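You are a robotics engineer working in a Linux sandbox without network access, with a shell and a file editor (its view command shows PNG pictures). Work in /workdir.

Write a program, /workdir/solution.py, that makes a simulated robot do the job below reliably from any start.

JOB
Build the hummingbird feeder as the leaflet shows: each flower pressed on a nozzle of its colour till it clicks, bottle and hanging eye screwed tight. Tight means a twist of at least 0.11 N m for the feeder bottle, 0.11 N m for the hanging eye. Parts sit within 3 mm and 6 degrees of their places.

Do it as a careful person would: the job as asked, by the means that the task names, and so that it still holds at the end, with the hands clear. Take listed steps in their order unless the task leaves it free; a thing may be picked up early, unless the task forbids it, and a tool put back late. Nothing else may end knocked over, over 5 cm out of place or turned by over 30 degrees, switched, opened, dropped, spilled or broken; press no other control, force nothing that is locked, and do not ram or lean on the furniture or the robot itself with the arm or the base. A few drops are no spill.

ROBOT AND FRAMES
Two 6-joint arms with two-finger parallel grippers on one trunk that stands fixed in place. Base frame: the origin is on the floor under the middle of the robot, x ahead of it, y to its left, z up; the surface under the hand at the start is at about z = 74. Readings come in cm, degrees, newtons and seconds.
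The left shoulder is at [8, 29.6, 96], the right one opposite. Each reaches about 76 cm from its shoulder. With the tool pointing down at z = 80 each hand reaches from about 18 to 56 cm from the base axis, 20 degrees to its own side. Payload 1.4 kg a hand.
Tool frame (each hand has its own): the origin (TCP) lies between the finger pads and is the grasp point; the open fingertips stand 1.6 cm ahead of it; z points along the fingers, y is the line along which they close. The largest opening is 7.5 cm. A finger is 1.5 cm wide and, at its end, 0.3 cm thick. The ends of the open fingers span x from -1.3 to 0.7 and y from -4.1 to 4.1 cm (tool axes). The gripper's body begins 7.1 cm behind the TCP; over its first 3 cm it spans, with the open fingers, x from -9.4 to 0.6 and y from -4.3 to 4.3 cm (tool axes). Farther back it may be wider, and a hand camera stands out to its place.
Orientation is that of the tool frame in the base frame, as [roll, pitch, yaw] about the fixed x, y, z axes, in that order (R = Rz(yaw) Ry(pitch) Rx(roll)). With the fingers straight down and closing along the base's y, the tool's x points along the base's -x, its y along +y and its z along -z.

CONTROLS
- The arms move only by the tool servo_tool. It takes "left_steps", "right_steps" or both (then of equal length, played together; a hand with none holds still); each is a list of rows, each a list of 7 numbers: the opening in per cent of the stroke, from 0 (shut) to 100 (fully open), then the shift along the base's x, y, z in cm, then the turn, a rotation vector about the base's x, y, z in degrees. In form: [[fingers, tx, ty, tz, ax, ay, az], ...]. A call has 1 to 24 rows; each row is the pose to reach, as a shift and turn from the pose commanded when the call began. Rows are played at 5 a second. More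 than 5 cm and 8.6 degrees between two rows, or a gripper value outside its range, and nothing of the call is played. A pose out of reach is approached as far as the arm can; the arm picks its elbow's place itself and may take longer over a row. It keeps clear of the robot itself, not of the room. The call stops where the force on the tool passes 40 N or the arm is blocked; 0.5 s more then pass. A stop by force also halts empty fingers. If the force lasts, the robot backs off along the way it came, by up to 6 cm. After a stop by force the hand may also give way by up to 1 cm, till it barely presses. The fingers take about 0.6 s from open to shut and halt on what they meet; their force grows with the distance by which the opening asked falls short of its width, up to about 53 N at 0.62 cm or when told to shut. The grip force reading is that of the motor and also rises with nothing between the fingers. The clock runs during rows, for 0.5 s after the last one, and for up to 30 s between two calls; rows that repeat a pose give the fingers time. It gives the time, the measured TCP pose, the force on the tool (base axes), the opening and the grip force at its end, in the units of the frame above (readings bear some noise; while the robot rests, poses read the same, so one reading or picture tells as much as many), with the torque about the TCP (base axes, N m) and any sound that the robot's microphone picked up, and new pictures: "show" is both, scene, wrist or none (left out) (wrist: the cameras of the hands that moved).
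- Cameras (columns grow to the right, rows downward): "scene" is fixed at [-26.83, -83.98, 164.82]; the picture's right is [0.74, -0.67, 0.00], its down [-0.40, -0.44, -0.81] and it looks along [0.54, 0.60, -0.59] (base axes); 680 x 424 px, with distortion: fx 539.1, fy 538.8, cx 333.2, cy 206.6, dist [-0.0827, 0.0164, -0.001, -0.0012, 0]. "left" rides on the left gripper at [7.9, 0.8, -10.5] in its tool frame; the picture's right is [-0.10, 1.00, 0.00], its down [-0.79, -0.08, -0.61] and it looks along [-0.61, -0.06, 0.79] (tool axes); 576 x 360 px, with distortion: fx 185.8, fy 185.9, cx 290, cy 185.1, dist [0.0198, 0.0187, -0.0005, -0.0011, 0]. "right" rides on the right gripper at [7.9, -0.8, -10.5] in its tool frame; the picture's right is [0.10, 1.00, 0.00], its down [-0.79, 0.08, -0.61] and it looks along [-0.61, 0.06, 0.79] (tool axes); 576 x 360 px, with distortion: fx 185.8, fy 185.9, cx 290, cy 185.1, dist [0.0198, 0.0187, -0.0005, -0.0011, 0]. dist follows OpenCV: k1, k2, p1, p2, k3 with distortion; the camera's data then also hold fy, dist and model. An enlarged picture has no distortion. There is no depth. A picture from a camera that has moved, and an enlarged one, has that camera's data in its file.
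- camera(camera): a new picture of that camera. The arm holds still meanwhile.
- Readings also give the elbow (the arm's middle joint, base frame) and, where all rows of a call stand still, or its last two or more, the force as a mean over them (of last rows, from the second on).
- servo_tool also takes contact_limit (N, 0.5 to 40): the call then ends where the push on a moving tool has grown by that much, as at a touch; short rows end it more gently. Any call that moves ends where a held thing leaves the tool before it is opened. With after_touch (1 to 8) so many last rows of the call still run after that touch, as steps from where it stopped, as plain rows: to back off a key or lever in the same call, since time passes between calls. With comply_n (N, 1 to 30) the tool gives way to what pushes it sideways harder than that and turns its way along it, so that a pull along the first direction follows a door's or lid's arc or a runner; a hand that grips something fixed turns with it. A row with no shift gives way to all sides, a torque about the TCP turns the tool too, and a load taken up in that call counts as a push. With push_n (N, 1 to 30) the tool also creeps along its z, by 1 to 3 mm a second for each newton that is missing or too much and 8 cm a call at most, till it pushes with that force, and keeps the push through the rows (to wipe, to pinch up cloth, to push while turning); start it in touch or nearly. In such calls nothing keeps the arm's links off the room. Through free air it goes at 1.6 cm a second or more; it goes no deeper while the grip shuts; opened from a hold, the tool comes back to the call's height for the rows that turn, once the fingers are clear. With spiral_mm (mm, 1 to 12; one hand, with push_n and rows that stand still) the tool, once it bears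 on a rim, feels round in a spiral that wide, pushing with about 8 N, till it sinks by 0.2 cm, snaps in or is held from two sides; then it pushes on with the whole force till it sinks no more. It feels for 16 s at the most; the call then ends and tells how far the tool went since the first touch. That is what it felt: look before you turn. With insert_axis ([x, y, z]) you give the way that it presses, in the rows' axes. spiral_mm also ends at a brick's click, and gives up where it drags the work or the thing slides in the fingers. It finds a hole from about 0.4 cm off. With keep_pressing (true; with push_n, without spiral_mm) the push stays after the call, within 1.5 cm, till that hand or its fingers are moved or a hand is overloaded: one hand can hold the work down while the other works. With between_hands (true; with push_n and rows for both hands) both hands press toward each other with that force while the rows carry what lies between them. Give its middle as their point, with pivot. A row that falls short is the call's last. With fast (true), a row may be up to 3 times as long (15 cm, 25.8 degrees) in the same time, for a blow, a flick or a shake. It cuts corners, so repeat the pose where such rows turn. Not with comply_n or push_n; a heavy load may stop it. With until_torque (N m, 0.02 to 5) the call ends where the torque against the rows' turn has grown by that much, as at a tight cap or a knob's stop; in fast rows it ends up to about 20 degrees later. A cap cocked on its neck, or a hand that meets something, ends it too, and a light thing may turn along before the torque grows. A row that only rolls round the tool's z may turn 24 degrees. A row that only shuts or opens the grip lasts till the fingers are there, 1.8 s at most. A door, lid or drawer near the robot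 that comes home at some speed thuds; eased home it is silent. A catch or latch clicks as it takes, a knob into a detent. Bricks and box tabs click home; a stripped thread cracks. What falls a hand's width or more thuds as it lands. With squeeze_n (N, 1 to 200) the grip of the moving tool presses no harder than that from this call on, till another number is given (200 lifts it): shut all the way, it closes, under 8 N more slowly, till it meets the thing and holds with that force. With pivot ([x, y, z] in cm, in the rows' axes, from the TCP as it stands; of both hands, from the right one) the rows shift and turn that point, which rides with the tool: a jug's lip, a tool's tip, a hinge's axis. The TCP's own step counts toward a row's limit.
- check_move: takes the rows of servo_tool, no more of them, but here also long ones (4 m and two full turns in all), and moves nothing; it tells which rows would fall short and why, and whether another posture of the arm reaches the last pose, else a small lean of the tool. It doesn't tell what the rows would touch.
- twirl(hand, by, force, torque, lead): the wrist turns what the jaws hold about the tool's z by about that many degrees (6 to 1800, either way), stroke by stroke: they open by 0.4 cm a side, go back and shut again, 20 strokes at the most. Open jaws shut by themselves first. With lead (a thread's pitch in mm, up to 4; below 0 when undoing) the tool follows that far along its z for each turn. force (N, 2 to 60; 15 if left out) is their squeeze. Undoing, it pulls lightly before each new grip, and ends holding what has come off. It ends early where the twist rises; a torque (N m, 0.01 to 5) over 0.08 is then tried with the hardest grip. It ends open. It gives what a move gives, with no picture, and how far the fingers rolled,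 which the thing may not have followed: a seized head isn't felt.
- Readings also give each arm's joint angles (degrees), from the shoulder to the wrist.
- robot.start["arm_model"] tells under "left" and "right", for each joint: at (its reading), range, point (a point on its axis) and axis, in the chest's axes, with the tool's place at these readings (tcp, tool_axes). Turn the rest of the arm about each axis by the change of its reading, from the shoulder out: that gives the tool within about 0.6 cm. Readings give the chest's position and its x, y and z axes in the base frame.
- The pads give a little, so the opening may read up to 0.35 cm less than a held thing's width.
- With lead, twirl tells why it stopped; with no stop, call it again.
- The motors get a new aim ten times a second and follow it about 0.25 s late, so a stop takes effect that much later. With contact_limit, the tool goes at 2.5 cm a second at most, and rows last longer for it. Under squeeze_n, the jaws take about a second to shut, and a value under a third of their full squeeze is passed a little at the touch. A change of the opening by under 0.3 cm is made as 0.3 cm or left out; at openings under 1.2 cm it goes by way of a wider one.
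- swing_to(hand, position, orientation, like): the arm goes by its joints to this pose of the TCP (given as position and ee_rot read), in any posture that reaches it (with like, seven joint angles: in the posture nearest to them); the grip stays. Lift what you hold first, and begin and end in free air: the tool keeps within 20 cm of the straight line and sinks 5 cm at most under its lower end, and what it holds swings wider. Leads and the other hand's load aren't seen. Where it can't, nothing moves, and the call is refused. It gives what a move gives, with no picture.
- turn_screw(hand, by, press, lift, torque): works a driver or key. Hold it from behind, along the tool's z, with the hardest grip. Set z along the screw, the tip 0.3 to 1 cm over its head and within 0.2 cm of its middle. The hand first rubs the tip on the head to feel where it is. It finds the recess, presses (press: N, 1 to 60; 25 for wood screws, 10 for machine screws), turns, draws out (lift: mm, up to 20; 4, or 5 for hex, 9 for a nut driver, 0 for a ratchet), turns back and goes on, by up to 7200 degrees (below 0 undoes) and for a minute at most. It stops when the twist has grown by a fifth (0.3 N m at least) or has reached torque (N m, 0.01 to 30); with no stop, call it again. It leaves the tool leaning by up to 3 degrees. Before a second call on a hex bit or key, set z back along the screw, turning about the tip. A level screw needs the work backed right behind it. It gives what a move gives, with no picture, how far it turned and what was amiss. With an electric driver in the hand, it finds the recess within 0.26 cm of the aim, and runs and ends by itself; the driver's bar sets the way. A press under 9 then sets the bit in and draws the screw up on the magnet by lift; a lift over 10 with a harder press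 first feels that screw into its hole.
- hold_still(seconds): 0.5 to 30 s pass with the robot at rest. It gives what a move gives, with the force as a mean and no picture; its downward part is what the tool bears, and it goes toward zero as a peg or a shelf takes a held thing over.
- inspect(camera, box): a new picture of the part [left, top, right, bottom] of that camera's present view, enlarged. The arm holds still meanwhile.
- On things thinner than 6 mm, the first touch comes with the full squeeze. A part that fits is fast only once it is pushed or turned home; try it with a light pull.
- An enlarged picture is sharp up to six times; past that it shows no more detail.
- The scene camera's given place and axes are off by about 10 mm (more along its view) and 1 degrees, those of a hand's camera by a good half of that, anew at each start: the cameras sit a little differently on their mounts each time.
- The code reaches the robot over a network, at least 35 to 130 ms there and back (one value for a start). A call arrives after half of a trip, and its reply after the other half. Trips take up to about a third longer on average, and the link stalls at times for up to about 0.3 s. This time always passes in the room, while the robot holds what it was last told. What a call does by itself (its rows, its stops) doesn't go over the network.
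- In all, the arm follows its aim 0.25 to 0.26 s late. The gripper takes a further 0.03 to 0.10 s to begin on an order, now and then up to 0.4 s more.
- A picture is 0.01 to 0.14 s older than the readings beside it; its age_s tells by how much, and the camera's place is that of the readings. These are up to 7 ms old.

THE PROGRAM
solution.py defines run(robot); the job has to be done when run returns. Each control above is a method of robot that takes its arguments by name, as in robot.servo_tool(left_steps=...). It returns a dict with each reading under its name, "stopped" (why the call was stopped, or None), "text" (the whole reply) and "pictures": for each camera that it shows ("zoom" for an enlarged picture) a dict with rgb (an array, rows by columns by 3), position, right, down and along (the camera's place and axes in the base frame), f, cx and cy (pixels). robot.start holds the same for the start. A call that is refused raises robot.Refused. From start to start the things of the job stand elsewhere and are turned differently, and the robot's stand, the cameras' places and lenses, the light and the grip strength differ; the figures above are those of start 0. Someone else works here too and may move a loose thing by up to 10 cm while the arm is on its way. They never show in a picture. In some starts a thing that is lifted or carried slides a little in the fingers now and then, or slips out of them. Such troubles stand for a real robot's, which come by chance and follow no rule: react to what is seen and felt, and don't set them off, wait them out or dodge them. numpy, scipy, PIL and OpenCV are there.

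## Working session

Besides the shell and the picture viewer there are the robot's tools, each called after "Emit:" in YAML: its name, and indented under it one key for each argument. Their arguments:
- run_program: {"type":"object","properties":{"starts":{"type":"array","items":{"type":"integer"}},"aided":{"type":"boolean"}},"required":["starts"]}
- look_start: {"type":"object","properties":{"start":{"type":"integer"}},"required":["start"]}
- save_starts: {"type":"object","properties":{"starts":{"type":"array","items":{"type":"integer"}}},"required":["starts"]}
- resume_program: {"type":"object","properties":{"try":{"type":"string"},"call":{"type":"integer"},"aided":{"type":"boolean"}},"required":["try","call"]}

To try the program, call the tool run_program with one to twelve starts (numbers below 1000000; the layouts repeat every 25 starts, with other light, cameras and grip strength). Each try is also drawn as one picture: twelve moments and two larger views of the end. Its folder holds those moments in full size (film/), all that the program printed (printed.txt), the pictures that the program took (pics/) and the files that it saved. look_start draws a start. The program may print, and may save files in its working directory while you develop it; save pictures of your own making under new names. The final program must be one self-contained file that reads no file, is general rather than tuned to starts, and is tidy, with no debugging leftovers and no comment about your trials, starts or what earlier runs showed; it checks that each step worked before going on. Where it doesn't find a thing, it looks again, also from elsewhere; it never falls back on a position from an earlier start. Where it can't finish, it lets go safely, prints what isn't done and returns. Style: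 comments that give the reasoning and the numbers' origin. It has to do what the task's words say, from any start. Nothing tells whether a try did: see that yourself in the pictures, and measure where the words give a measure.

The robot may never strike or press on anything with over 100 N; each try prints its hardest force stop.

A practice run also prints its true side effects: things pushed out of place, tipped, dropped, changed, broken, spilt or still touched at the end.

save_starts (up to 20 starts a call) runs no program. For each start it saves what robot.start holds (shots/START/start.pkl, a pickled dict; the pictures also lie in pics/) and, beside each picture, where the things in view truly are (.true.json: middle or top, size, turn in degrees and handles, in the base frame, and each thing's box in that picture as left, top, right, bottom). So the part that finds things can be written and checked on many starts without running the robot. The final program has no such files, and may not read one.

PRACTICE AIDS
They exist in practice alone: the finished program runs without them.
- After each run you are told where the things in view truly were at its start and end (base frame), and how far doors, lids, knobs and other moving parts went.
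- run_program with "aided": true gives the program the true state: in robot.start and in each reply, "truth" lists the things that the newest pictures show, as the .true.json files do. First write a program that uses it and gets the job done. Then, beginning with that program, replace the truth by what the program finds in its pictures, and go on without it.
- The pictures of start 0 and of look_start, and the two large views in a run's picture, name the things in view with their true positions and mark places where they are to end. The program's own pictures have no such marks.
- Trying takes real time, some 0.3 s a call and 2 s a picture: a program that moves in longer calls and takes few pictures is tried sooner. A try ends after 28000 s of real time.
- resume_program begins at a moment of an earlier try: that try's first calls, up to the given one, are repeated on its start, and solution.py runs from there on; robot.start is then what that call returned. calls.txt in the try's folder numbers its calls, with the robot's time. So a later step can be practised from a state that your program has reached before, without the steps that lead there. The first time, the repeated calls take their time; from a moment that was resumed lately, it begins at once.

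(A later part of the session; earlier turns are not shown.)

View /workdir/pics/a.png

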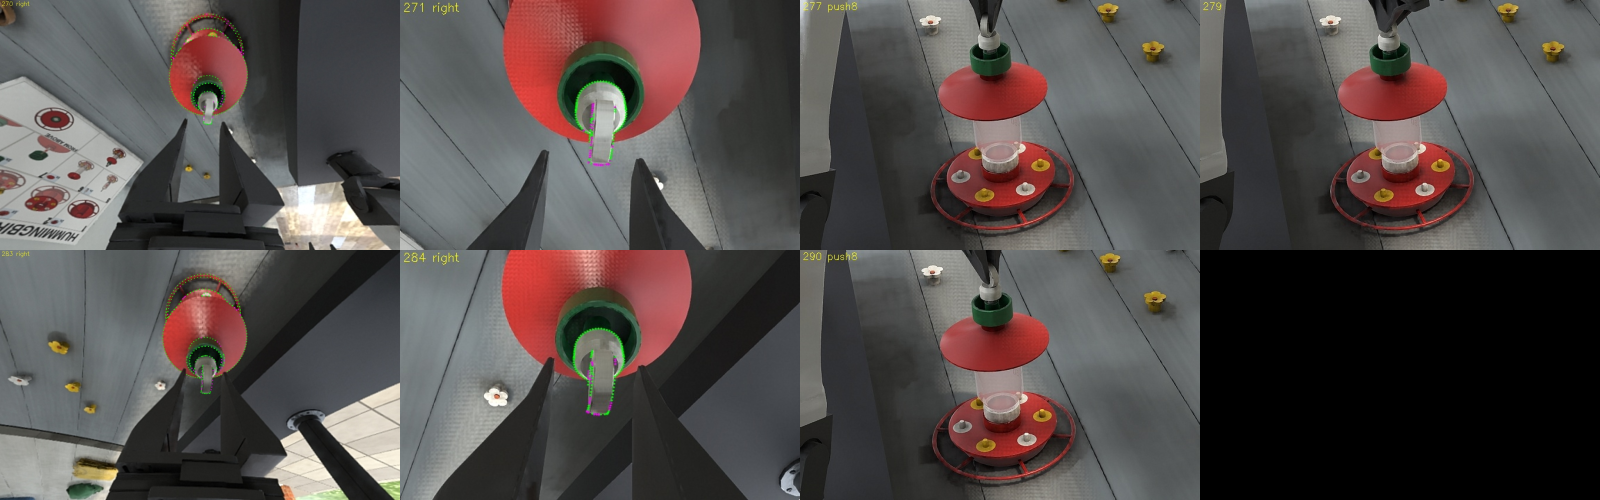

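```bash
cd /workdir; ls; ls src dev; wc -l src/*; cat src/10_geometry.py src/20_shapes.py
```

```text
dev
pics
runs
shots
solution.py
src
start0
dev:
a1.py
a2.py
a3.py
a4.py
a5.py
a6.py
a7.py
a8.py
a9.py
b1.py
b2.py
b3.py
b4.py
cal.pkl
core.py
d2.py
d3.py
dims.py
e1.py
e2.py
e3.py
e4.py
e5.py
harness.py
k0.py
kfit.py
kin.py
lg
lib0.py
mk
mont.py
mounts.pkl
off.py
ov
plot.py
shapes0.py
t1.py
t2.py
views.pkl
vis0.py
vis1.py
x1.py
x2.py
x3.py
x4.py
x5.py
x6.py
x7.py
x8.py
x9.py
xl.py

src:
10_geometry.py
20_shapes.py
30_vision.py
40_beliefs.py
50_arm.py
60_bench.py
70_handling.py
  168 src/10_geometry.py
  202 src/20_shapes.py
  198 src/30_vision.py
  115 src/40_beliefs.py
  169 src/50_arm.py
  185 src/60_bench.py
  150 src/70_handling.py
 1187 total
import itertools

import cv2
import numpy as np
from scipy.spatial import ConvexHull
from scipy.spatial.transform import Rotation

TABLE_Z = 74.0
UP = np.array([0.0, 0.0, 1.0])


class Trouble(Exception):
    """A step did not work; the text says what was seen or felt."""


# ---------------------------------------------------------------- geometry
# Lengths are in cm, angles in degrees; a pose is a 4 x 4 matrix.

def rot(vector):
    return cv2.Rodrigues(np.radians(np.asarray(vector, float)))[0]


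def rotvec(R):
    return np.degrees(Rotation.from_matrix(R).as_rotvec())


def rx(angle):
    return rot([angle, 0, 0])


def ry(angle):
    return rot([0, angle, 0])


def rz(angle):
    return rot([0, 0, angle])


def pose(place=(0, 0, 0), R=np.eye(3)):
    T = np.eye(4)
    T[:3, :3], T[:3, 3] = R, place
    return T


def inverse(T):
    return pose(-T[:3, :3].T @ T[:3, 3], T[:3, :3].T)


def apply(T, points):
    return np.asarray(points, float) @ T[:3, :3].T + T[:3, 3]


def shifted(T, shift):
    return pose(T[:3, 3] + shift, T[:3, :3])


def nudged(T, change, about=(0, 0, 0)):
    """T shifted by change[:3] and turned by change[3:] round its own point `about`."""
    R = rot(change[3:]) @ T[:3, :3]
    return pose(apply(T, about) + change[:3] - R @ about, R)


def change_between(A, B, about=(0, 0, 0)):
    """The change for which nudged(A, change, about) is B."""
    return np.r_[apply(B, about) - apply(A, about), rotvec(B[:3, :3] @ A[:3, :3].T)]


def length(vector):
    return np.linalg.norm(vector, axis=-1)


def unit(vector):
    return vector / (length(vector)[..., None] + 1e-12)


def heading(vector):
    return np.degrees(np.arctan2(vector[1], vector[0]))


def angle_between(a, b):
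    return np.degrees(np.arccos(np.clip(unit(a) @ unit(b), -1, 1)))


def turn_onto(a, b):
    """The shortest rotation that takes direction a to direction b."""
    return rot(unit(np.cross(a, b)) * angle_between(a, b))


def wrapped(angle, period=360):
    return (angle + period / 2) % period - period / 2


def grid(*axes):
    return np.stack(np.meshgrid(*axes, indexing='ij'), -1).reshape(-1, len(axes))


def circle(radius, z, count):
    t = np.arange(count) * 2 * np.pi / count
    return np.c_[radius * np.cos(t), radius * np.sin(t), np.full(count, z)]


def slopes(function, x, step=0.01):
    """The Jacobian of function at x, with the elements of x along the last axis."""
    here = function(x)
    return np.stack([(function(x + step * e) - here) / step for e in np.eye(len(x))], -1)


# -------------------------------------------------------------- kinematics
# Link lengths and joint ranges are those of robot.start["arm_model"]. The six joints are
# counted as yaw, shoulder, elbow, wrist pitch, wrist side and roll.

SIDE = {'left': 1, 'right': -1}
UPPER_ARM, FOREARM, WRIST_LINK = 26.4, np.array([24.5, 0, 6.0]), 7.4
WRIST_TO_TCP = np.array([4.4, 0, 16.63])
STRAIGHT_ELBOW = np.degrees(np.arctan2(FOREARM[2], FOREARM[0]))
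JOINT_LOW = np.array([-110, -88, STRAIGHT_ELBOW + 4, -88, -88, -118])
JOINT_HIGH = np.array([110, 118, 175, 88, 88, 118])
DOWN = np.diag([-1.0, 1.0, -1.0])


def arm_foot(side):
    """The point of the arm's yaw axis at the shoulder's height."""
    return np.array([6.0, 30.0 * SIDE[side], 96.0])


def skeleton(side, q):
    """The places of shoulder, elbow and both wrist joints, and the tool's pose."""
    R = rz(q[0])
    shoulder = arm_foot(side) + 2 * R[:, 0]
    elbow = shoulder + R @ ry(q[1]) @ UP * UPPER_ARM
    pitch = elbow + R @ ry(q[1] + q[2] - 90) @ FOREARM
    R = R @ ry(q[1] + q[2] + q[3] - 180)
    wrist = pitch - WRIST_LINK * R[:, 2]
    R = R @ rx(q[4]) @ rz(q[5]) @ DOWN
    return np.array([shoulder, elbow, pitch, wrist]), pose(wrist + R @ WRIST_TO_TCP, R)


def forward(side, q):
    return skeleton(side, q)[1]


def joints_for(side, T):
    """The joint angles for a tool pose; beyond its reach the arm comes out straight."""
    wrist = apply(T, -WRIST_TO_TCP) - arm_foot(side)
    yaw = heading(wrist)
    M = rz(-yaw) @ T[:3, :3] @ DOWN
    lean, roll = np.arctan2(M[0, 2], M[2, 2]), np.arctan2(M[1, 0], M[1, 1])
    out = np.hypot(wrist[0], wrist[1]) - 2 + WRIST_LINK * np.sin(lean)
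    up = wrist[2] + WRIST_LINK * np.cos(lean)
    fore = length(FOREARM)
    bend = np.arccos(np.clip((out ** 2 + up ** 2 - UPPER_ARM ** 2 - fore ** 2) / (2 * UPPER_ARM * fore), -1, 1))
    shoulder = np.arctan2(out, up) - np.arctan2(fore * np.sin(bend), UPPER_ARM + fore * np.cos(bend))
    shoulder, bend, lean, aside, roll = np.degrees([shoulder, bend, lean, np.arcsin(np.clip(-M[1, 2], -1, 1)), roll])
    elbow = bend + STRAIGHT_ELBOW
    return np.array([yaw, shoulder, elbow, lean + 180 - shoulder - elbow, aside, roll])


def leeway(q):
    """How far the joint nearest to an end of its range is from that end."""
    return min((q - JOINT_LOW).min(), (JOINT_HIGH - q).min())


def hand_axes(azimuth, tilt=0):
    """Tool axes with the fingers closing level, tilted from straight down towards `azimuth`.

    The hand's camera is on the side opposite to `azimuth`, so a positive tilt lowers it.
    """
    return rz(azimuth) @ ry(-tilt) @ DOWN


# ------------------------------------------------------------------ shapes

GROUND, RED, YELLOW, WHITE, GREEN, DARK_GREEN, PINK, ORANGE, DARK, UNKNOWN = range(10)
# How each colour differs from the grey table in the three channels of View.tints.
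TINT = np.array([[0, 0, 0], [.5, .25, 0], [.1, .42, .1], [.01, .02, .19], [-.24, .02, -.08],
                 [-.32, .02, -.3], [.06, .02, .13], [.38, .35, 0], [0, 0, -.15], [0, 0, 0]])


class Lathe:
    """A solid of revolution, given by its (radius, height) profile."""

    def __init__(self, colour, profile, T=np.eye(4)):
        self.colour, self.profile, self.T, self.back = colour, np.array(profile, float), T, inverse(T)
        r, z = self.profile.T
        self.middle = apply(T, [0, 0, (z.min() + z.max()) / 2])
        self.radius = np.hypot(r.max(), np.ptp(z) / 2) + 0.01

    def cast(self, origin, rays):
        """The distance along each ray to the surface (infinite where it misses), and the normal there."""
        o, d = apply(self.back, origin), rays @ self.T[:3, :3]
        (r0, z0), (dr, dz) = self.profile[:-1].T, np.diff(self.profile, axis=0).T
        flat = np.abs(dz) < 1e-6
        slope = dr / np.where(flat, 1, dz)
        e, g = r0 + slope * (o[2] - z0), slope * d[:, 2:]
        dd, od, oo = (d[:, :2] ** 2).sum(1)[:, None], (d[:, :2] @ o[:2])[:, None], o[:2] @ o[:2]
        a, b, c = dd - g * g, od - e * g, oo - e * e
        best = np.full(a.shape, np.inf)
        with np.errstate(all='ignore'):
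            root = np.sqrt(b * b - a * c)
            for t in ((-b - root) / a, (-b + root) / a):
                t = np.where(flat, (z0 - o[2]) / d[:, 2:], t)
                share = np.where(flat, (np.sqrt(oo + t * (2 * od + t * dd)) - r0) / dr, (o[2] + t * d[:, 2:] - z0) / dz)
                best = np.where((share >= 0) & (share <= 1) & (t > 0), np.minimum(best, t), best)
        t, face = best.min(1), best.argmin(1)
        out = unit((o + np.minimum(t, 1e3)[:, None] * d) * [1, 1, 0])
        normals = unit(out * dz[face, None] - UP * dr[face, None])
        return t, (normals * -np.sign((normals * d).sum(1, keepdims=True))) @ self.T[:3, :3].T

    def contours(self, origin, spacing):
        """Points and directions of all lines that may show as edges from `origin`."""
        o, points, directions = apply(self.back, origin), [], []
        for r, z in np.unique(self.profile[self.profile[:, 0] > 0].round(6), axis=0):
            ring = circle(r, z, int(np.clip(2 * np.pi * r / spacing, 12, 110)))
            points.append(ring)
            directions.append(np.cross(UP, ring) / r)
        for (r0, z0), (r1, z1) in zip(self.profile, self.profile[1:]):
            if abs(z1 - z0) < 0.15:
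                continue
            cosine = (r0 + (r1 - r0) / (z1 - z0) * (o[2] - z0)) / max(length(o[:2]), 1e-6)
            for sign in (1, -1) if abs(cosine) < 1 else ():
                out = rz(heading(o) + sign * np.degrees(np.arccos(cosine)))[:, 0]
                line = along(out * r0 + UP * z0, out * r1 + UP * z1, spacing)
                points.append(line[0])
                directions.append(line[1])
        return apply(self.T, np.vstack(points)), np.vstack(directions) @ self.T[:3, :3].T


class Block:
    """A convex solid, given by its corners."""

    def __init__(self, colour, corners):
        self.colour, self.corners = colour, np.array(corners, float)
        hull = ConvexHull(self.corners)
        self.planes = hull.equations
        self.edges = {tuple(sorted(np.delete(face, k))) for i, face in enumerate(hull.simplices) for k in range(3)
                      if self.planes[i, :3] @ self.planes[hull.neighbors[i, k], :3] < 0.9999}
        self.middle = self.corners.mean(0)
        self.radius = length(self.corners - self.middle).max()

    def cast(self, origin, rays):
        rate = rays @ self.planes[:, :3].T + 1e-12
        t = -(self.planes[:, :3] @ origin + self.planes[:, 3]) / rate
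        entries = np.where(rate < 0, t, -np.inf)
        enter, leave = entries.max(1), np.where(rate > 0, t, np.inf).min(1)
        return np.where((enter < leave) & (enter > 0), enter, np.inf), self.planes[entries.argmax(1), :3]

    def contours(self, origin, spacing):
        lines = [along(*self.corners[list(edge)], spacing) for edge in sorted(self.edges)]
        return [np.vstack(part) for part in zip(*lines)]


def along(a, b, spacing):
    """Evenly spaced points between a and b, each with the line's direction."""
    count = int(np.clip(length(b - a) / spacing, 1, 25))
    return a + ((np.arange(count) + 0.5) / count)[:, None] * (b - a), np.tile(unit(b - a), (count, 1))


def cast(bodies, origin, rays):
    """Distance, colour and tint of what each ray meets first among (solids, pose) bodies."""
    distance, colour, facing = np.full(len(rays), np.inf), np.full(len(rays), GROUND), np.ones(len(rays))
    for solids, T in bodies:
        o, d = apply(inverse(T), origin), rays @ T[:3, :3]
        for solid in solids:
            v = solid.middle - o
            near = np.flatnonzero(v @ v - np.maximum(d @ v, 0) ** 2 < solid.radius ** 2)
            if len(near):
                t, normals = solid.cast(o, d[near])
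                nearer = t < distance[near]
                hit = near[nearer]
                distance[hit], colour[hit], facing[hit] = t[nearer], solid.colour, normals[nearer] @ T[2, :3]
    # Most light comes from above: an upright face gets about 60 % of what a level one gets.
    shade = np.where(np.isin(colour, (GROUND, DARK, PINK, GREEN, DARK_GREEN)), 0, np.clip(facing, 0, 1) - 1)
    return distance, colour, TINT[colour] + np.outer(shade, [0, 0, 0.14])


def cylinder(colour, r, z0, z1, T=np.eye(4)):
    return Lathe(colour, [(0, z0), (r, z0), (r, z1), (0, z1)], T)


def rod(a, b, r):
    return cylinder(UNKNOWN, r, -r / 2, length(b - a) + r / 2, pose(a, turn_onto(UP, b - a)))


class Part:
    """One kind of part: what it looks like and what room it takes.

    Its frame has z along its axis and the origin in the middle of its foot as it sits in the
    feeder. `bulk` lists (radius, bottom, top) of cylinders that enclose it, and `period` is the
    turn about its axis after which it looks the same (0 for a round part).
    """

    def __init__(self, name, colour, solids, bulk, period=0):
        self.name, self.colour, self.solids, self.bulk, self.period = name, colour, solids, np.array(bulk), period
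        self.radius, self.height = self.bulk[:, 0].max(), self.bulk[:, 2].max()
        self.middle = UP * self.height / 2
        self.skin = np.vstack([circle(r, z, int(6 + 3 * r)) for r, z0, z1 in bulk
                               for z in np.linspace(z0, z1, int(2 + (z1 - z0) / 2))])


def flower_part(name, colour):
    arc = np.radians(np.linspace(-86, 86, 9))
    petal = np.array([(0, 0, 1.46)] + [(.915 + .74 * np.cos(t), .74 * np.sin(t), z) for t in arc for z in (1.58, 2.03)])
    solids = [cylinder(colour, .9, 0, 1.46), cylinder(ORANGE, .355, 1.46, 1.85)]
    solids += [Block(colour, petal @ rz(72 * k).T) for k in range(5)]
    return Part(name, colour, solids, [(.9, 0, 1.46), (1.65, 1.46, 2.03)], 72)


def nozzle_place(k):
    """Where nozzle k stands on the cover; even ones are yellow, odd ones white."""
    return rz(60 * k) @ [4.795, 0, 0] + UP * .4


# The sizes of the kit's parts, measured in enlarged pictures.
PERCH = [(8.42 + .2 * np.cos(t), 1.25 + .2 * np.sin(t)) for t in np.linspace(0, 2 * np.pi, 9)]
NOZZLE = [(1.13, 0), (.39, 0), (.39, .67), (.25, .86), (0, .86)]
BASIN = Part('basin', RED,
             [Lathe(RED, [(6.33, 2.62), (5.93, 2.62), (4.5, .38), (1.6, .38), (1.6, 5.42), (0, 5.42)]), Lathe(RED, PERCH),
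              Lathe(GROUND, [(4.8, 0), (6.32, 2.61)])],  # from outside the bowl looks as grey as the table
             [(8.65, 0, 1.45), (6.35, 0, 2.6), (1.6, 0, 5.42)])
COVER = Part('cover', RED,
             [Lathe(RED, [(1.77, 0), (6.45, 0), (6.45, .28), (2.23, .28), (2.23, 1.72), (1.77, 1.72), (1.77, 0)]),
              *[Lathe((YELLOW, WHITE)[k % 2], NOZZLE, pose(nozzle_place(k))) for k in range(6)]],
             [(6.45, 0, .4), (2.25, 0, 1.75)], 120)
YELLOW_FLOWER, WHITE_FLOWER = flower_part('yellow flower', YELLOW), flower_part('white flower', WHITE)
BOTTLE = Part('bottle', PINK,
              [cylinder(WHITE, 2.21, 0, 1.42), cylinder(WHITE, .41, 12, 16.6),
               Lathe(PINK, [(1.8, 1.42), (2.81, 3.2), (2.81, 10.4), (1.2, 12), (0, 12)])],
              [(2.25, 0, 2.3), (2.8, 2.3, 11), (2, 11, 12), (.4, 12, 16.6)])
HOOD = Part('hood', RED, [Lathe(RED, [(0, 1.8), (6.2, 0), (6.2, .2), (1.36, 2.1), (1.36, 3.33), (0, 3.33)])],
            [(6.2, 0, .7), (4.8, 0, 1.4), (3, 0, 2), (1.35, 0, 3.36)])
CUP = Part('ant cup', GREEN,
           [Lathe(GREEN, [(0, 0), (2.23, 0), (2.23, 1.88), (1.9, 1.88)]), Lathe(GREEN, [(.78, 1.9), (.44, 1.9)]),
            Lathe(DARK_GREEN, [(1.9, 1.88), (1.9, .3), (.78, .3), (.78, 1.9)]), Lathe(DARK_GREEN, [(.44, 1.9), (.44, 0)])],
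           [(2.23, 0, 1.95)])
RING = [(.79, -.43), (1.35, -.43), (1.41, -.1), (1.41, .1), (1.35, .43), (.79, .43), (.79, -.43)]
EYE = Part('hanging eye', WHITE,
           [Lathe(WHITE, [(0, 0), (1.2, 0), (1.2, 1.04), (.9, 1.48), (0, 1.48)]), Lathe(WHITE, RING, pose([0, 0, 2.67], ry(90)))],
           [(1.3, 0, 3.99)], 180)

# Cuts through a finger in the tool frame, as its own camera shows it: z, thickness, x of the
# back edge. The front face is flat.
FINGER_CUTS = np.array([(1.52, .27, -.7), (-.5, .62, -2.32), (-1.24, .75, -2.75), (-3.3, 1.62, -3.97), (-5.6, 3.3, -9)])
FINGER_FRONT = .46
PALM = Block(UNKNOWN, grid([-9.4, .6], [-4.6, 4.6], [-14, -7.1]))
CAMERA_PLACE = np.array([7.9, 0, -10.5])
# The plate that carries both arms, measured in the scene picture.
PLATFORM = Block(UNKNOWN, grid([-8, 17.8], [-43.5, 43.5], [82, 87.5]))


def finger_corners(cuts, gap, sign):
    return [(x, sign * (gap / 2 + y), z) for z, thick, back in cuts
            for x, y in ((FINGER_FRONT, 0), (FINGER_FRONT, thick), (back, 0), (back, .3 * thick))]


def finger_solids(gap):
    return [Block(colour, finger_corners(FINGER_CUTS[rows], gap, sign)) for sign in (1, -1)
            for colour, rows in ((DARK, slice(0, 3)), (DARK, slice(2, 4)), (UNKNOWN, slice(3, 5)))]


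def finger_points(gap):
    z = [-5.6, -4.4, -3.3, -2.2, -1.24, -.5, .2, .9, 1.52]
    cuts = np.array([np.interp(z, FINGER_CUTS[::-1, 0], column[::-1]) for column in FINGER_CUTS.T]).T
    return np.vstack([finger_corners(cuts, gap, sign) for sign in (1, -1)])


# Balls (x, y, z, radius in the tool frame) that enclose palm, wrist, camera and camera stalk.
HAND_BALLS = np.array([(*p, 1.3) for p in grid(np.linspace(-8.3, -.5, 5), np.linspace(-3.4, 3.4, 5), [-8.3, -10.3, -12.3])]
                      + [(-4.4, 0, z, 3.6) for z in (-14, -16.6)]
                      + [(*CAMERA_PLACE + [0, y, 0], 1.7) for y in (-.8, .8)]
                      + [(x, 0, -12, 1.2) for x in (1.5, 3.5, 5.5)])
```

```bash
cd /workdir; cat src/30_vision.py src/40_beliefs.py
```

```text
# ------------------------------------------------------------------ vision

def picture_pose(picture):
    """The pose of the camera as it was read when the picture was taken."""
    u, _, v = np.linalg.svd(np.array([picture['right'], picture['down'], picture['along']]).T)
    return pose(picture['position'], u @ v)


class View:
    """A picture, with the lens and the believed pose T of the camera that took it."""

    def __init__(self, picture, camera):
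        self.camera, self.T = camera, camera.pose()
        self.size = np.array(picture['rgb'].shape[1::-1])
        self.focal = np.array([picture['f'], picture.get('fy', picture['f'])])
        self.centre = np.array([picture['cx'], picture['cy']])
        self.lens = picture.get('dist', np.zeros(5))
        self.rgb = cv2.GaussianBlur(picture['rgb'].astype(np.float32), (0, 0), 0.7)
        # Redness, yellowness and log brightness: steps in them do not depend on how bright the light is.
        r, g, b = cv2.split(self.rgb)
        total = r + g + b + 12
        tints = np.dstack([(r - g) / total, ((r + g) / 2 - b) / total, 0.3 * np.log(total)])
        self.tints = cv2.GaussianBlur(tints, (0, 0), 0.7)

    @property
    def place(self):
        return self.T[:3, 3]

    def distort(self, xy):
        k1, k2, p1, p2, k3 = self.lens
        x, y = xy[..., 0], xy[..., 1]
        r = np.minimum(x * x + y * y, 4)
        gain = 1 + r * (k1 + r * (k2 + r * k3))
        return np.stack([x * gain + 2 * p1 * x * y + p2 * (r + 2 * x * x),
                         y * gain + p1 * (r + 2 * y * y) + 2 * p2 * x * y], -1)

    def pixels(self, points):
        seen = (np.asarray(points, float) - self.place) @ self.T[:3, :3]
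        return self.distort(seen[..., :2] / np.maximum(seen[..., 2:], 1e-3)) * self.focal + self.centre

    def rays(self, pixels):
        aim = (np.asarray(pixels, float) - self.centre) / self.focal
        xy = aim
        for _ in range(8):
            xy = xy + 0.85 * (aim - self.distort(xy))
        return unit(np.concatenate([xy, np.ones_like(xy[..., :1])], -1) @ self.T[:3, :3].T)

    def at_height(self, pixels, z):
        rays = self.rays(pixels)
        return self.place + rays * (z - self.place[2]) / np.minimum(rays[..., 2:], -1e-3)

    def shows(self, pixels, margin=3):
        return ((pixels > margin) & (pixels < self.size - 1 - margin)).all(-1)

    def scale(self, point):
        """Pixels per cm at a point."""
        return self.focal[0] / max((point - self.place) @ self.T[:3, 2], 1)


def sample(image, pixels):
    return cv2.remap(image, pixels.astype(np.float32), None, cv2.INTER_LINEAR, borderMode=cv2.BORDER_REPLICATE)


class Outline:
    """Points of a body at which the picture should change from one known colour to another."""

    def __init__(self, view, solids, T, others, spacing=4):
        self.view = view
        middle = apply(T, solids[0].middle)
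        lines = [s.contours(apply(inverse(T), view.place), spacing / view.scale(middle))
                 for s in solids if s.colour != UNKNOWN]
        local, directions = [np.vstack(part) for part in zip(*lines)]
        points = apply(T, local)
        pixels = view.pixels(points)
        keep = view.shows(pixels)
        local, directions, points, pixels = local[keep], directions[keep], points[keep], pixels[keep]
        normals = unit(view.pixels(points + 0.01 * directions @ T[:3, :3].T) - pixels)[:, ::-1] * [1, -1]
        rays, distance = unit(points - view.place), length(points - view.place)
        aside = view.rays(pixels + 0.25 * normals) - view.rays(pixels)
        both = cast([(solids, T), *others], view.place, unit(np.vstack([rays - aside, rays + aside])))
        depth, colour, tint = [a.reshape(2, len(rays), *a.shape[1:]) for a in both]
        step = tint[1] - tint[0]
        keep = (length(step) > 0.085) & (colour != UNKNOWN).all(0) & (np.abs(depth.min(0) - distance) < 0.35)
        self.local, self.normals, step = local[keep], normals[keep], step[keep]
        depth = np.minimum(depth[:, keep], 1e3)
        self.outward = np.where(np.abs(depth[1] - depth[0]) > 0.1, np.sign(depth[1] - depth[0]), 0)
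        self.step = step / (step * step).sum(1, keepdims=True)
        # Sun and shadow can turn a step in brightness round, but not a step in colour.
        self.fickle = length(step[:, :2]) < 0.1
        self.trust = np.where(colour[0] == colour[1], 0.4, 1.0)[keep]

    def __len__(self):
        return len(self.local)

    def rises(self, steps, rows=slice(None)):
        """Steps of tint across the points, as shares of the steps expected there."""
        rise = np.einsum('nsk,nk->ns', steps, self.step[rows])
        return np.where(self.fickle[rows, None], np.maximum(rise, -0.5 * rise), rise)

    def scores(self, pixels, width, rows):
        """How well the steps fit for each of many placings (points x placings x 2)."""
        across = width * self.normals[rows, None]
        steps = sample(self.view.tints, pixels + across) - sample(self.view.tints, pixels - across)
        return np.average(np.tanh(self.rises(steps, rows) / 0.5), 0, self.trust[rows])

    def edges(self, pixels, reach):
        """The matching edge across each point, to a fraction of a pixel, and a weight for it."""
        s = np.arange(-reach - 1.5, reach + 1.6, 0.5)
        line = sample(self.view.tints, pixels[:, None] + s[:, None] * self.normals[:, None])
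        rise = self.rises(line[:, 4:] - line[:, :-4])
        peak = (rise[:, 1:-1] >= rise[:, :-2]) & (rise[:, 1:-1] > rise[:, 2:])
        rise, s = rise[:, 1:-1], s[3:-3]
        merit = np.where(peak, np.tanh(rise / 0.3) * (1 - 0.5 * (s / (reach + 0.5)) ** 2), 0)
        best = merit.argmax(1)
        weight = np.where(merit.max(1) > 0, np.clip((rise[np.arange(len(best)), best] - 0.05) / 0.12, 0, 1), 0)
        # Blur mixes the plain colours evenly, so the edge's exact place is taken from those.
        offset, s = s[best], np.arange(-2, 2.1, 0.5)
        for _ in range(2):
            line = sample(self.view.rgb, pixels[:, None] + (offset[:, None] + s)[..., None] * self.normals[:, None])
            rise = np.maximum(np.einsum('nsk,nk->ns', np.diff(line, axis=1), line[:, -1] - line[:, 0]), 0) ** 3 + 1e-9
            offset = offset + rise @ (s[1:] - 0.25) / rise.sum(1)
        return pixels + offset[:, None] * self.normals, weight


class Fit:
    """Where a body's outline best matches a picture, near the pose `expected`.

    `doubt` is the covariance of the change (see nudged) from that pose. The result is the
    change and its covariance, the share of the outline that lies on edges (`quality`) and how
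    many standard deviations the change amounts to (`surprise`).
    """

    def __init__(self, view, solids, about, expected, doubt, others):
        self.view, self.solids, self.about, self.expected, self.others = view, solids, about, expected, others
        self.doubt, self.change, self.quality, self.count, self.surprise = doubt, np.zeros(6), 0.0, 0, 0.0
        # The shapes are true to about 0.25 mm.
        self.tolerance = max(0.8, 0.025 * view.scale(apply(expected, about)))
        if self.scan():
            self.refine()

    @property
    def T(self):
        return nudged(self.expected, self.change, self.about)

    def outline(self, spacing=4):
        return Outline(self.view, self.solids, self.T, self.others, spacing)

    def misfit(self, outline, edges, change):
        pixels = self.view.pixels(apply(nudged(self.expected, change, self.about), outline.local))
        return ((pixels - edges) * outline.normals).sum(1)

    def scan(self):
        """Try changes on a grid within three standard deviations, finer each time."""
        outline = self.outline(5)
        if len(outline) < 10:
            return False
        rows = np.linspace(0, len(outline) - 1, min(len(outline), 90)).astype(int)
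        root = np.linalg.cholesky(self.doubt)
        effect = slopes(lambda c: self.misfit(outline, 0, c), np.zeros(6)) @ root
        _, strength, axes = np.linalg.svd(effect / np.sqrt(len(outline)), full_matrices=False)
        best, span = np.zeros(6), 3 * strength
        while span.max() > 1.5:
            pitch = 1.2
            while np.prod(2 * (span // pitch) + 1) > 3000:
                pitch *= 1.1
            trials = best + grid(*[np.arange(-n, n + 1) * pitch for n in span // pitch]) / (strength + 1e-9)
            changes = (trials @ axes) @ root.T
            turns = Rotation.from_rotvec(np.radians(changes[:, 3:])).as_matrix()
            arms = (outline.local[rows] - self.about) @ self.expected[:3, :3].T
            points = np.einsum('sij,nj->nsi', turns, arms) + changes[:, :3] + apply(self.expected, self.about)
            merit = outline.scores(self.view.pixels(points), max(1.5, 0.9 * pitch), rows) - 0.006 * (trials ** 2).sum(1)
            best, self.change = trials[merit.argmax()], changes[merit.argmax()]
            span = np.minimum(span, 1.2 * pitch)
        return True

    def refine(self):
        """Robust least squares on the edges. A seventh unknown lets all edges lie a little
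        outside or inside the true outline, as blur and glare make them."""
        prior = np.zeros((7, 7))
        prior[:6, :6], prior[6, 6] = np.linalg.inv(self.doubt), 1 / (0.4 * self.tolerance) ** 2
        x = np.r_[self.change, 0]
        for reach in np.array([3.5, 2.5, 2, 2]) + self.tolerance - 0.8:
            outline = self.outline()
            if len(outline) < 10:
                return
            edges, weight = outline.edges(self.view.pixels(apply(self.T, outline.local)), reach)
            J = np.c_[slopes(lambda c: self.misfit(outline, edges, c), x[:6]), outline.outward]
            for _ in range(3):
                misfit = self.misfit(outline, edges, x[:6]) + x[6] * outline.outward
                w = 0.5 * weight * outline.trust / (1 + (2 * misfit / reach) ** 2) ** 2 / self.tolerance ** 2
                H = J.T @ (J * w[:, None]) + prior
                x = x - np.linalg.solve(H, J.T @ (w * misfit) + prior @ x)
            self.change = x[:6]
        self.covariance, self.count = np.linalg.inv(H)[:6, :6], len(outline)
        self.quality = np.average((np.abs(misfit) < self.tolerance) & (weight > 0.3), weights=outline.trust)
        self.surprise = np.sqrt(self.change @ prior[:6, :6] @ self.change)


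# ----------------------------------------------------------------- beliefs

class Beliefs:
    """One Kalman filter over the errors of arms and cameras and the poses of all parts.

    Its nodes (Scene, Arm, Lens, Thing) each own some of its numbers, and give pose(x) in the
    base frame for any value x of all of them.
    """

    def __init__(self):
        self.x, self.P = np.zeros(0), np.zeros((0, 0))

    def add(self, deviation, mean=0.0):
        own = np.arange(len(deviation)) + len(self.x)
        self.x, self.P = np.r_[self.x, np.zeros(len(own)) + mean], np.pad(self.P, (0, len(own)))
        self.P[own, own] = np.square(deviation)
        return own

    def fade(self, own, keep, covariance):
        """Keep a share of what is known about some numbers, and add new doubt to them."""
        self.x[own] *= keep
        self.P[own] *= keep
        self.P[:, own] *= keep
        self.P[np.ix_(own, own)] += covariance

    def doubt(self, node, observer, about):
        """How each number moves `node` as seen from `observer`, and the covariance of that."""
        used = np.unique(np.r_[node.numbers(), observer.numbers()])
        here, there = node.pose(), observer.pose()

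        def apparent(values):
            x = self.x.copy()
            x[used] = values
            return change_between(here, there @ inverse(observer.pose(x)) @ node.pose(x), about)

        effect = np.zeros((6, len(self.x)))
        effect[:, used] = slopes(apparent, self.x[used])
        return effect, effect @ self.P @ effect.T

    def learn(self, effect, fit):
        gain = self.P @ effect.T @ np.linalg.inv(fit.doubt)
        self.x = self.x + gain @ fit.change
        self.P = self.P - gain @ (fit.doubt - fit.covariance) @ gain.T
        self.P = (self.P + self.P.T) / 2


class Node:
    """A pose T in the frame of a parent node (or the base frame), with six numbers for its error."""

    about = np.zeros(3)

    def __init__(self, beliefs, parent, T, deviation):
        self.beliefs, self.parent, self.T = beliefs, parent, T
        self.own = beliefs.add(deviation)

    def numbers(self):
        return self.own if self.parent is None else np.r_[self.own, self.parent.numbers()]

    def local(self, x=None):
        return nudged(self.T, (self.beliefs.x if x is None else x)[self.own], self.about)

    def pose(self, x=None):
        return self.local(x) if self.parent is None else self.parent.pose(x) @ self.local(x)

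    @property
    def place(self):
        return self.pose()[:3, 3]


class Camera(Node):
    def __init__(self, beliefs, name, arm, T, shift, turn):
        super().__init__(beliefs, arm, T, [shift] * 3 + [turn] * 3)
        self.name = name


class Thing(Node):
    """A part on the table (no parent), in a hand (an Arm) or on the feeder (another Thing)."""

    def __init__(self, beliefs, part):
        super().__init__(beliefs, None, None, np.zeros(6))
        self.part, self.name, self.about = part, part.name, part.middle

    @property
    def known(self):
        return self.T is not None

    @property
    def middle(self):
        return apply(self.pose(), self.about)

    def carriers(self):
        """The things and the arm that this one rests on, nearest first."""
        above = self.parent.carriers() if isinstance(self.parent, Thing) else []
        return [] if self.parent is None else [self.parent] + above

    def put(self, parent, T, deviation):
        """Believe the thing at T in its parent's frame, forgetting where it was before."""
        self.parent, self.T = parent, T
        self.beliefs.fade(self.own, 0, self.covariance(deviation))

    def unsettle(self, deviation):
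        self.beliefs.fade(self.own, 1, self.covariance(deviation))

    def covariance(self, deviation):
        keep = np.eye(6)
        if not self.part.period:
            keep[3:, 3:] -= np.outer(self.T[:3, 2], self.T[:3, 2])
        return keep @ np.diag(np.square(deviation)) @ keep


def on_table(shift, turn):
    """The deviations of a thing that rests on the table: it can only slide and spin."""
    return [shift, shift, 0.02, 0.15, 0.15, turn]
```

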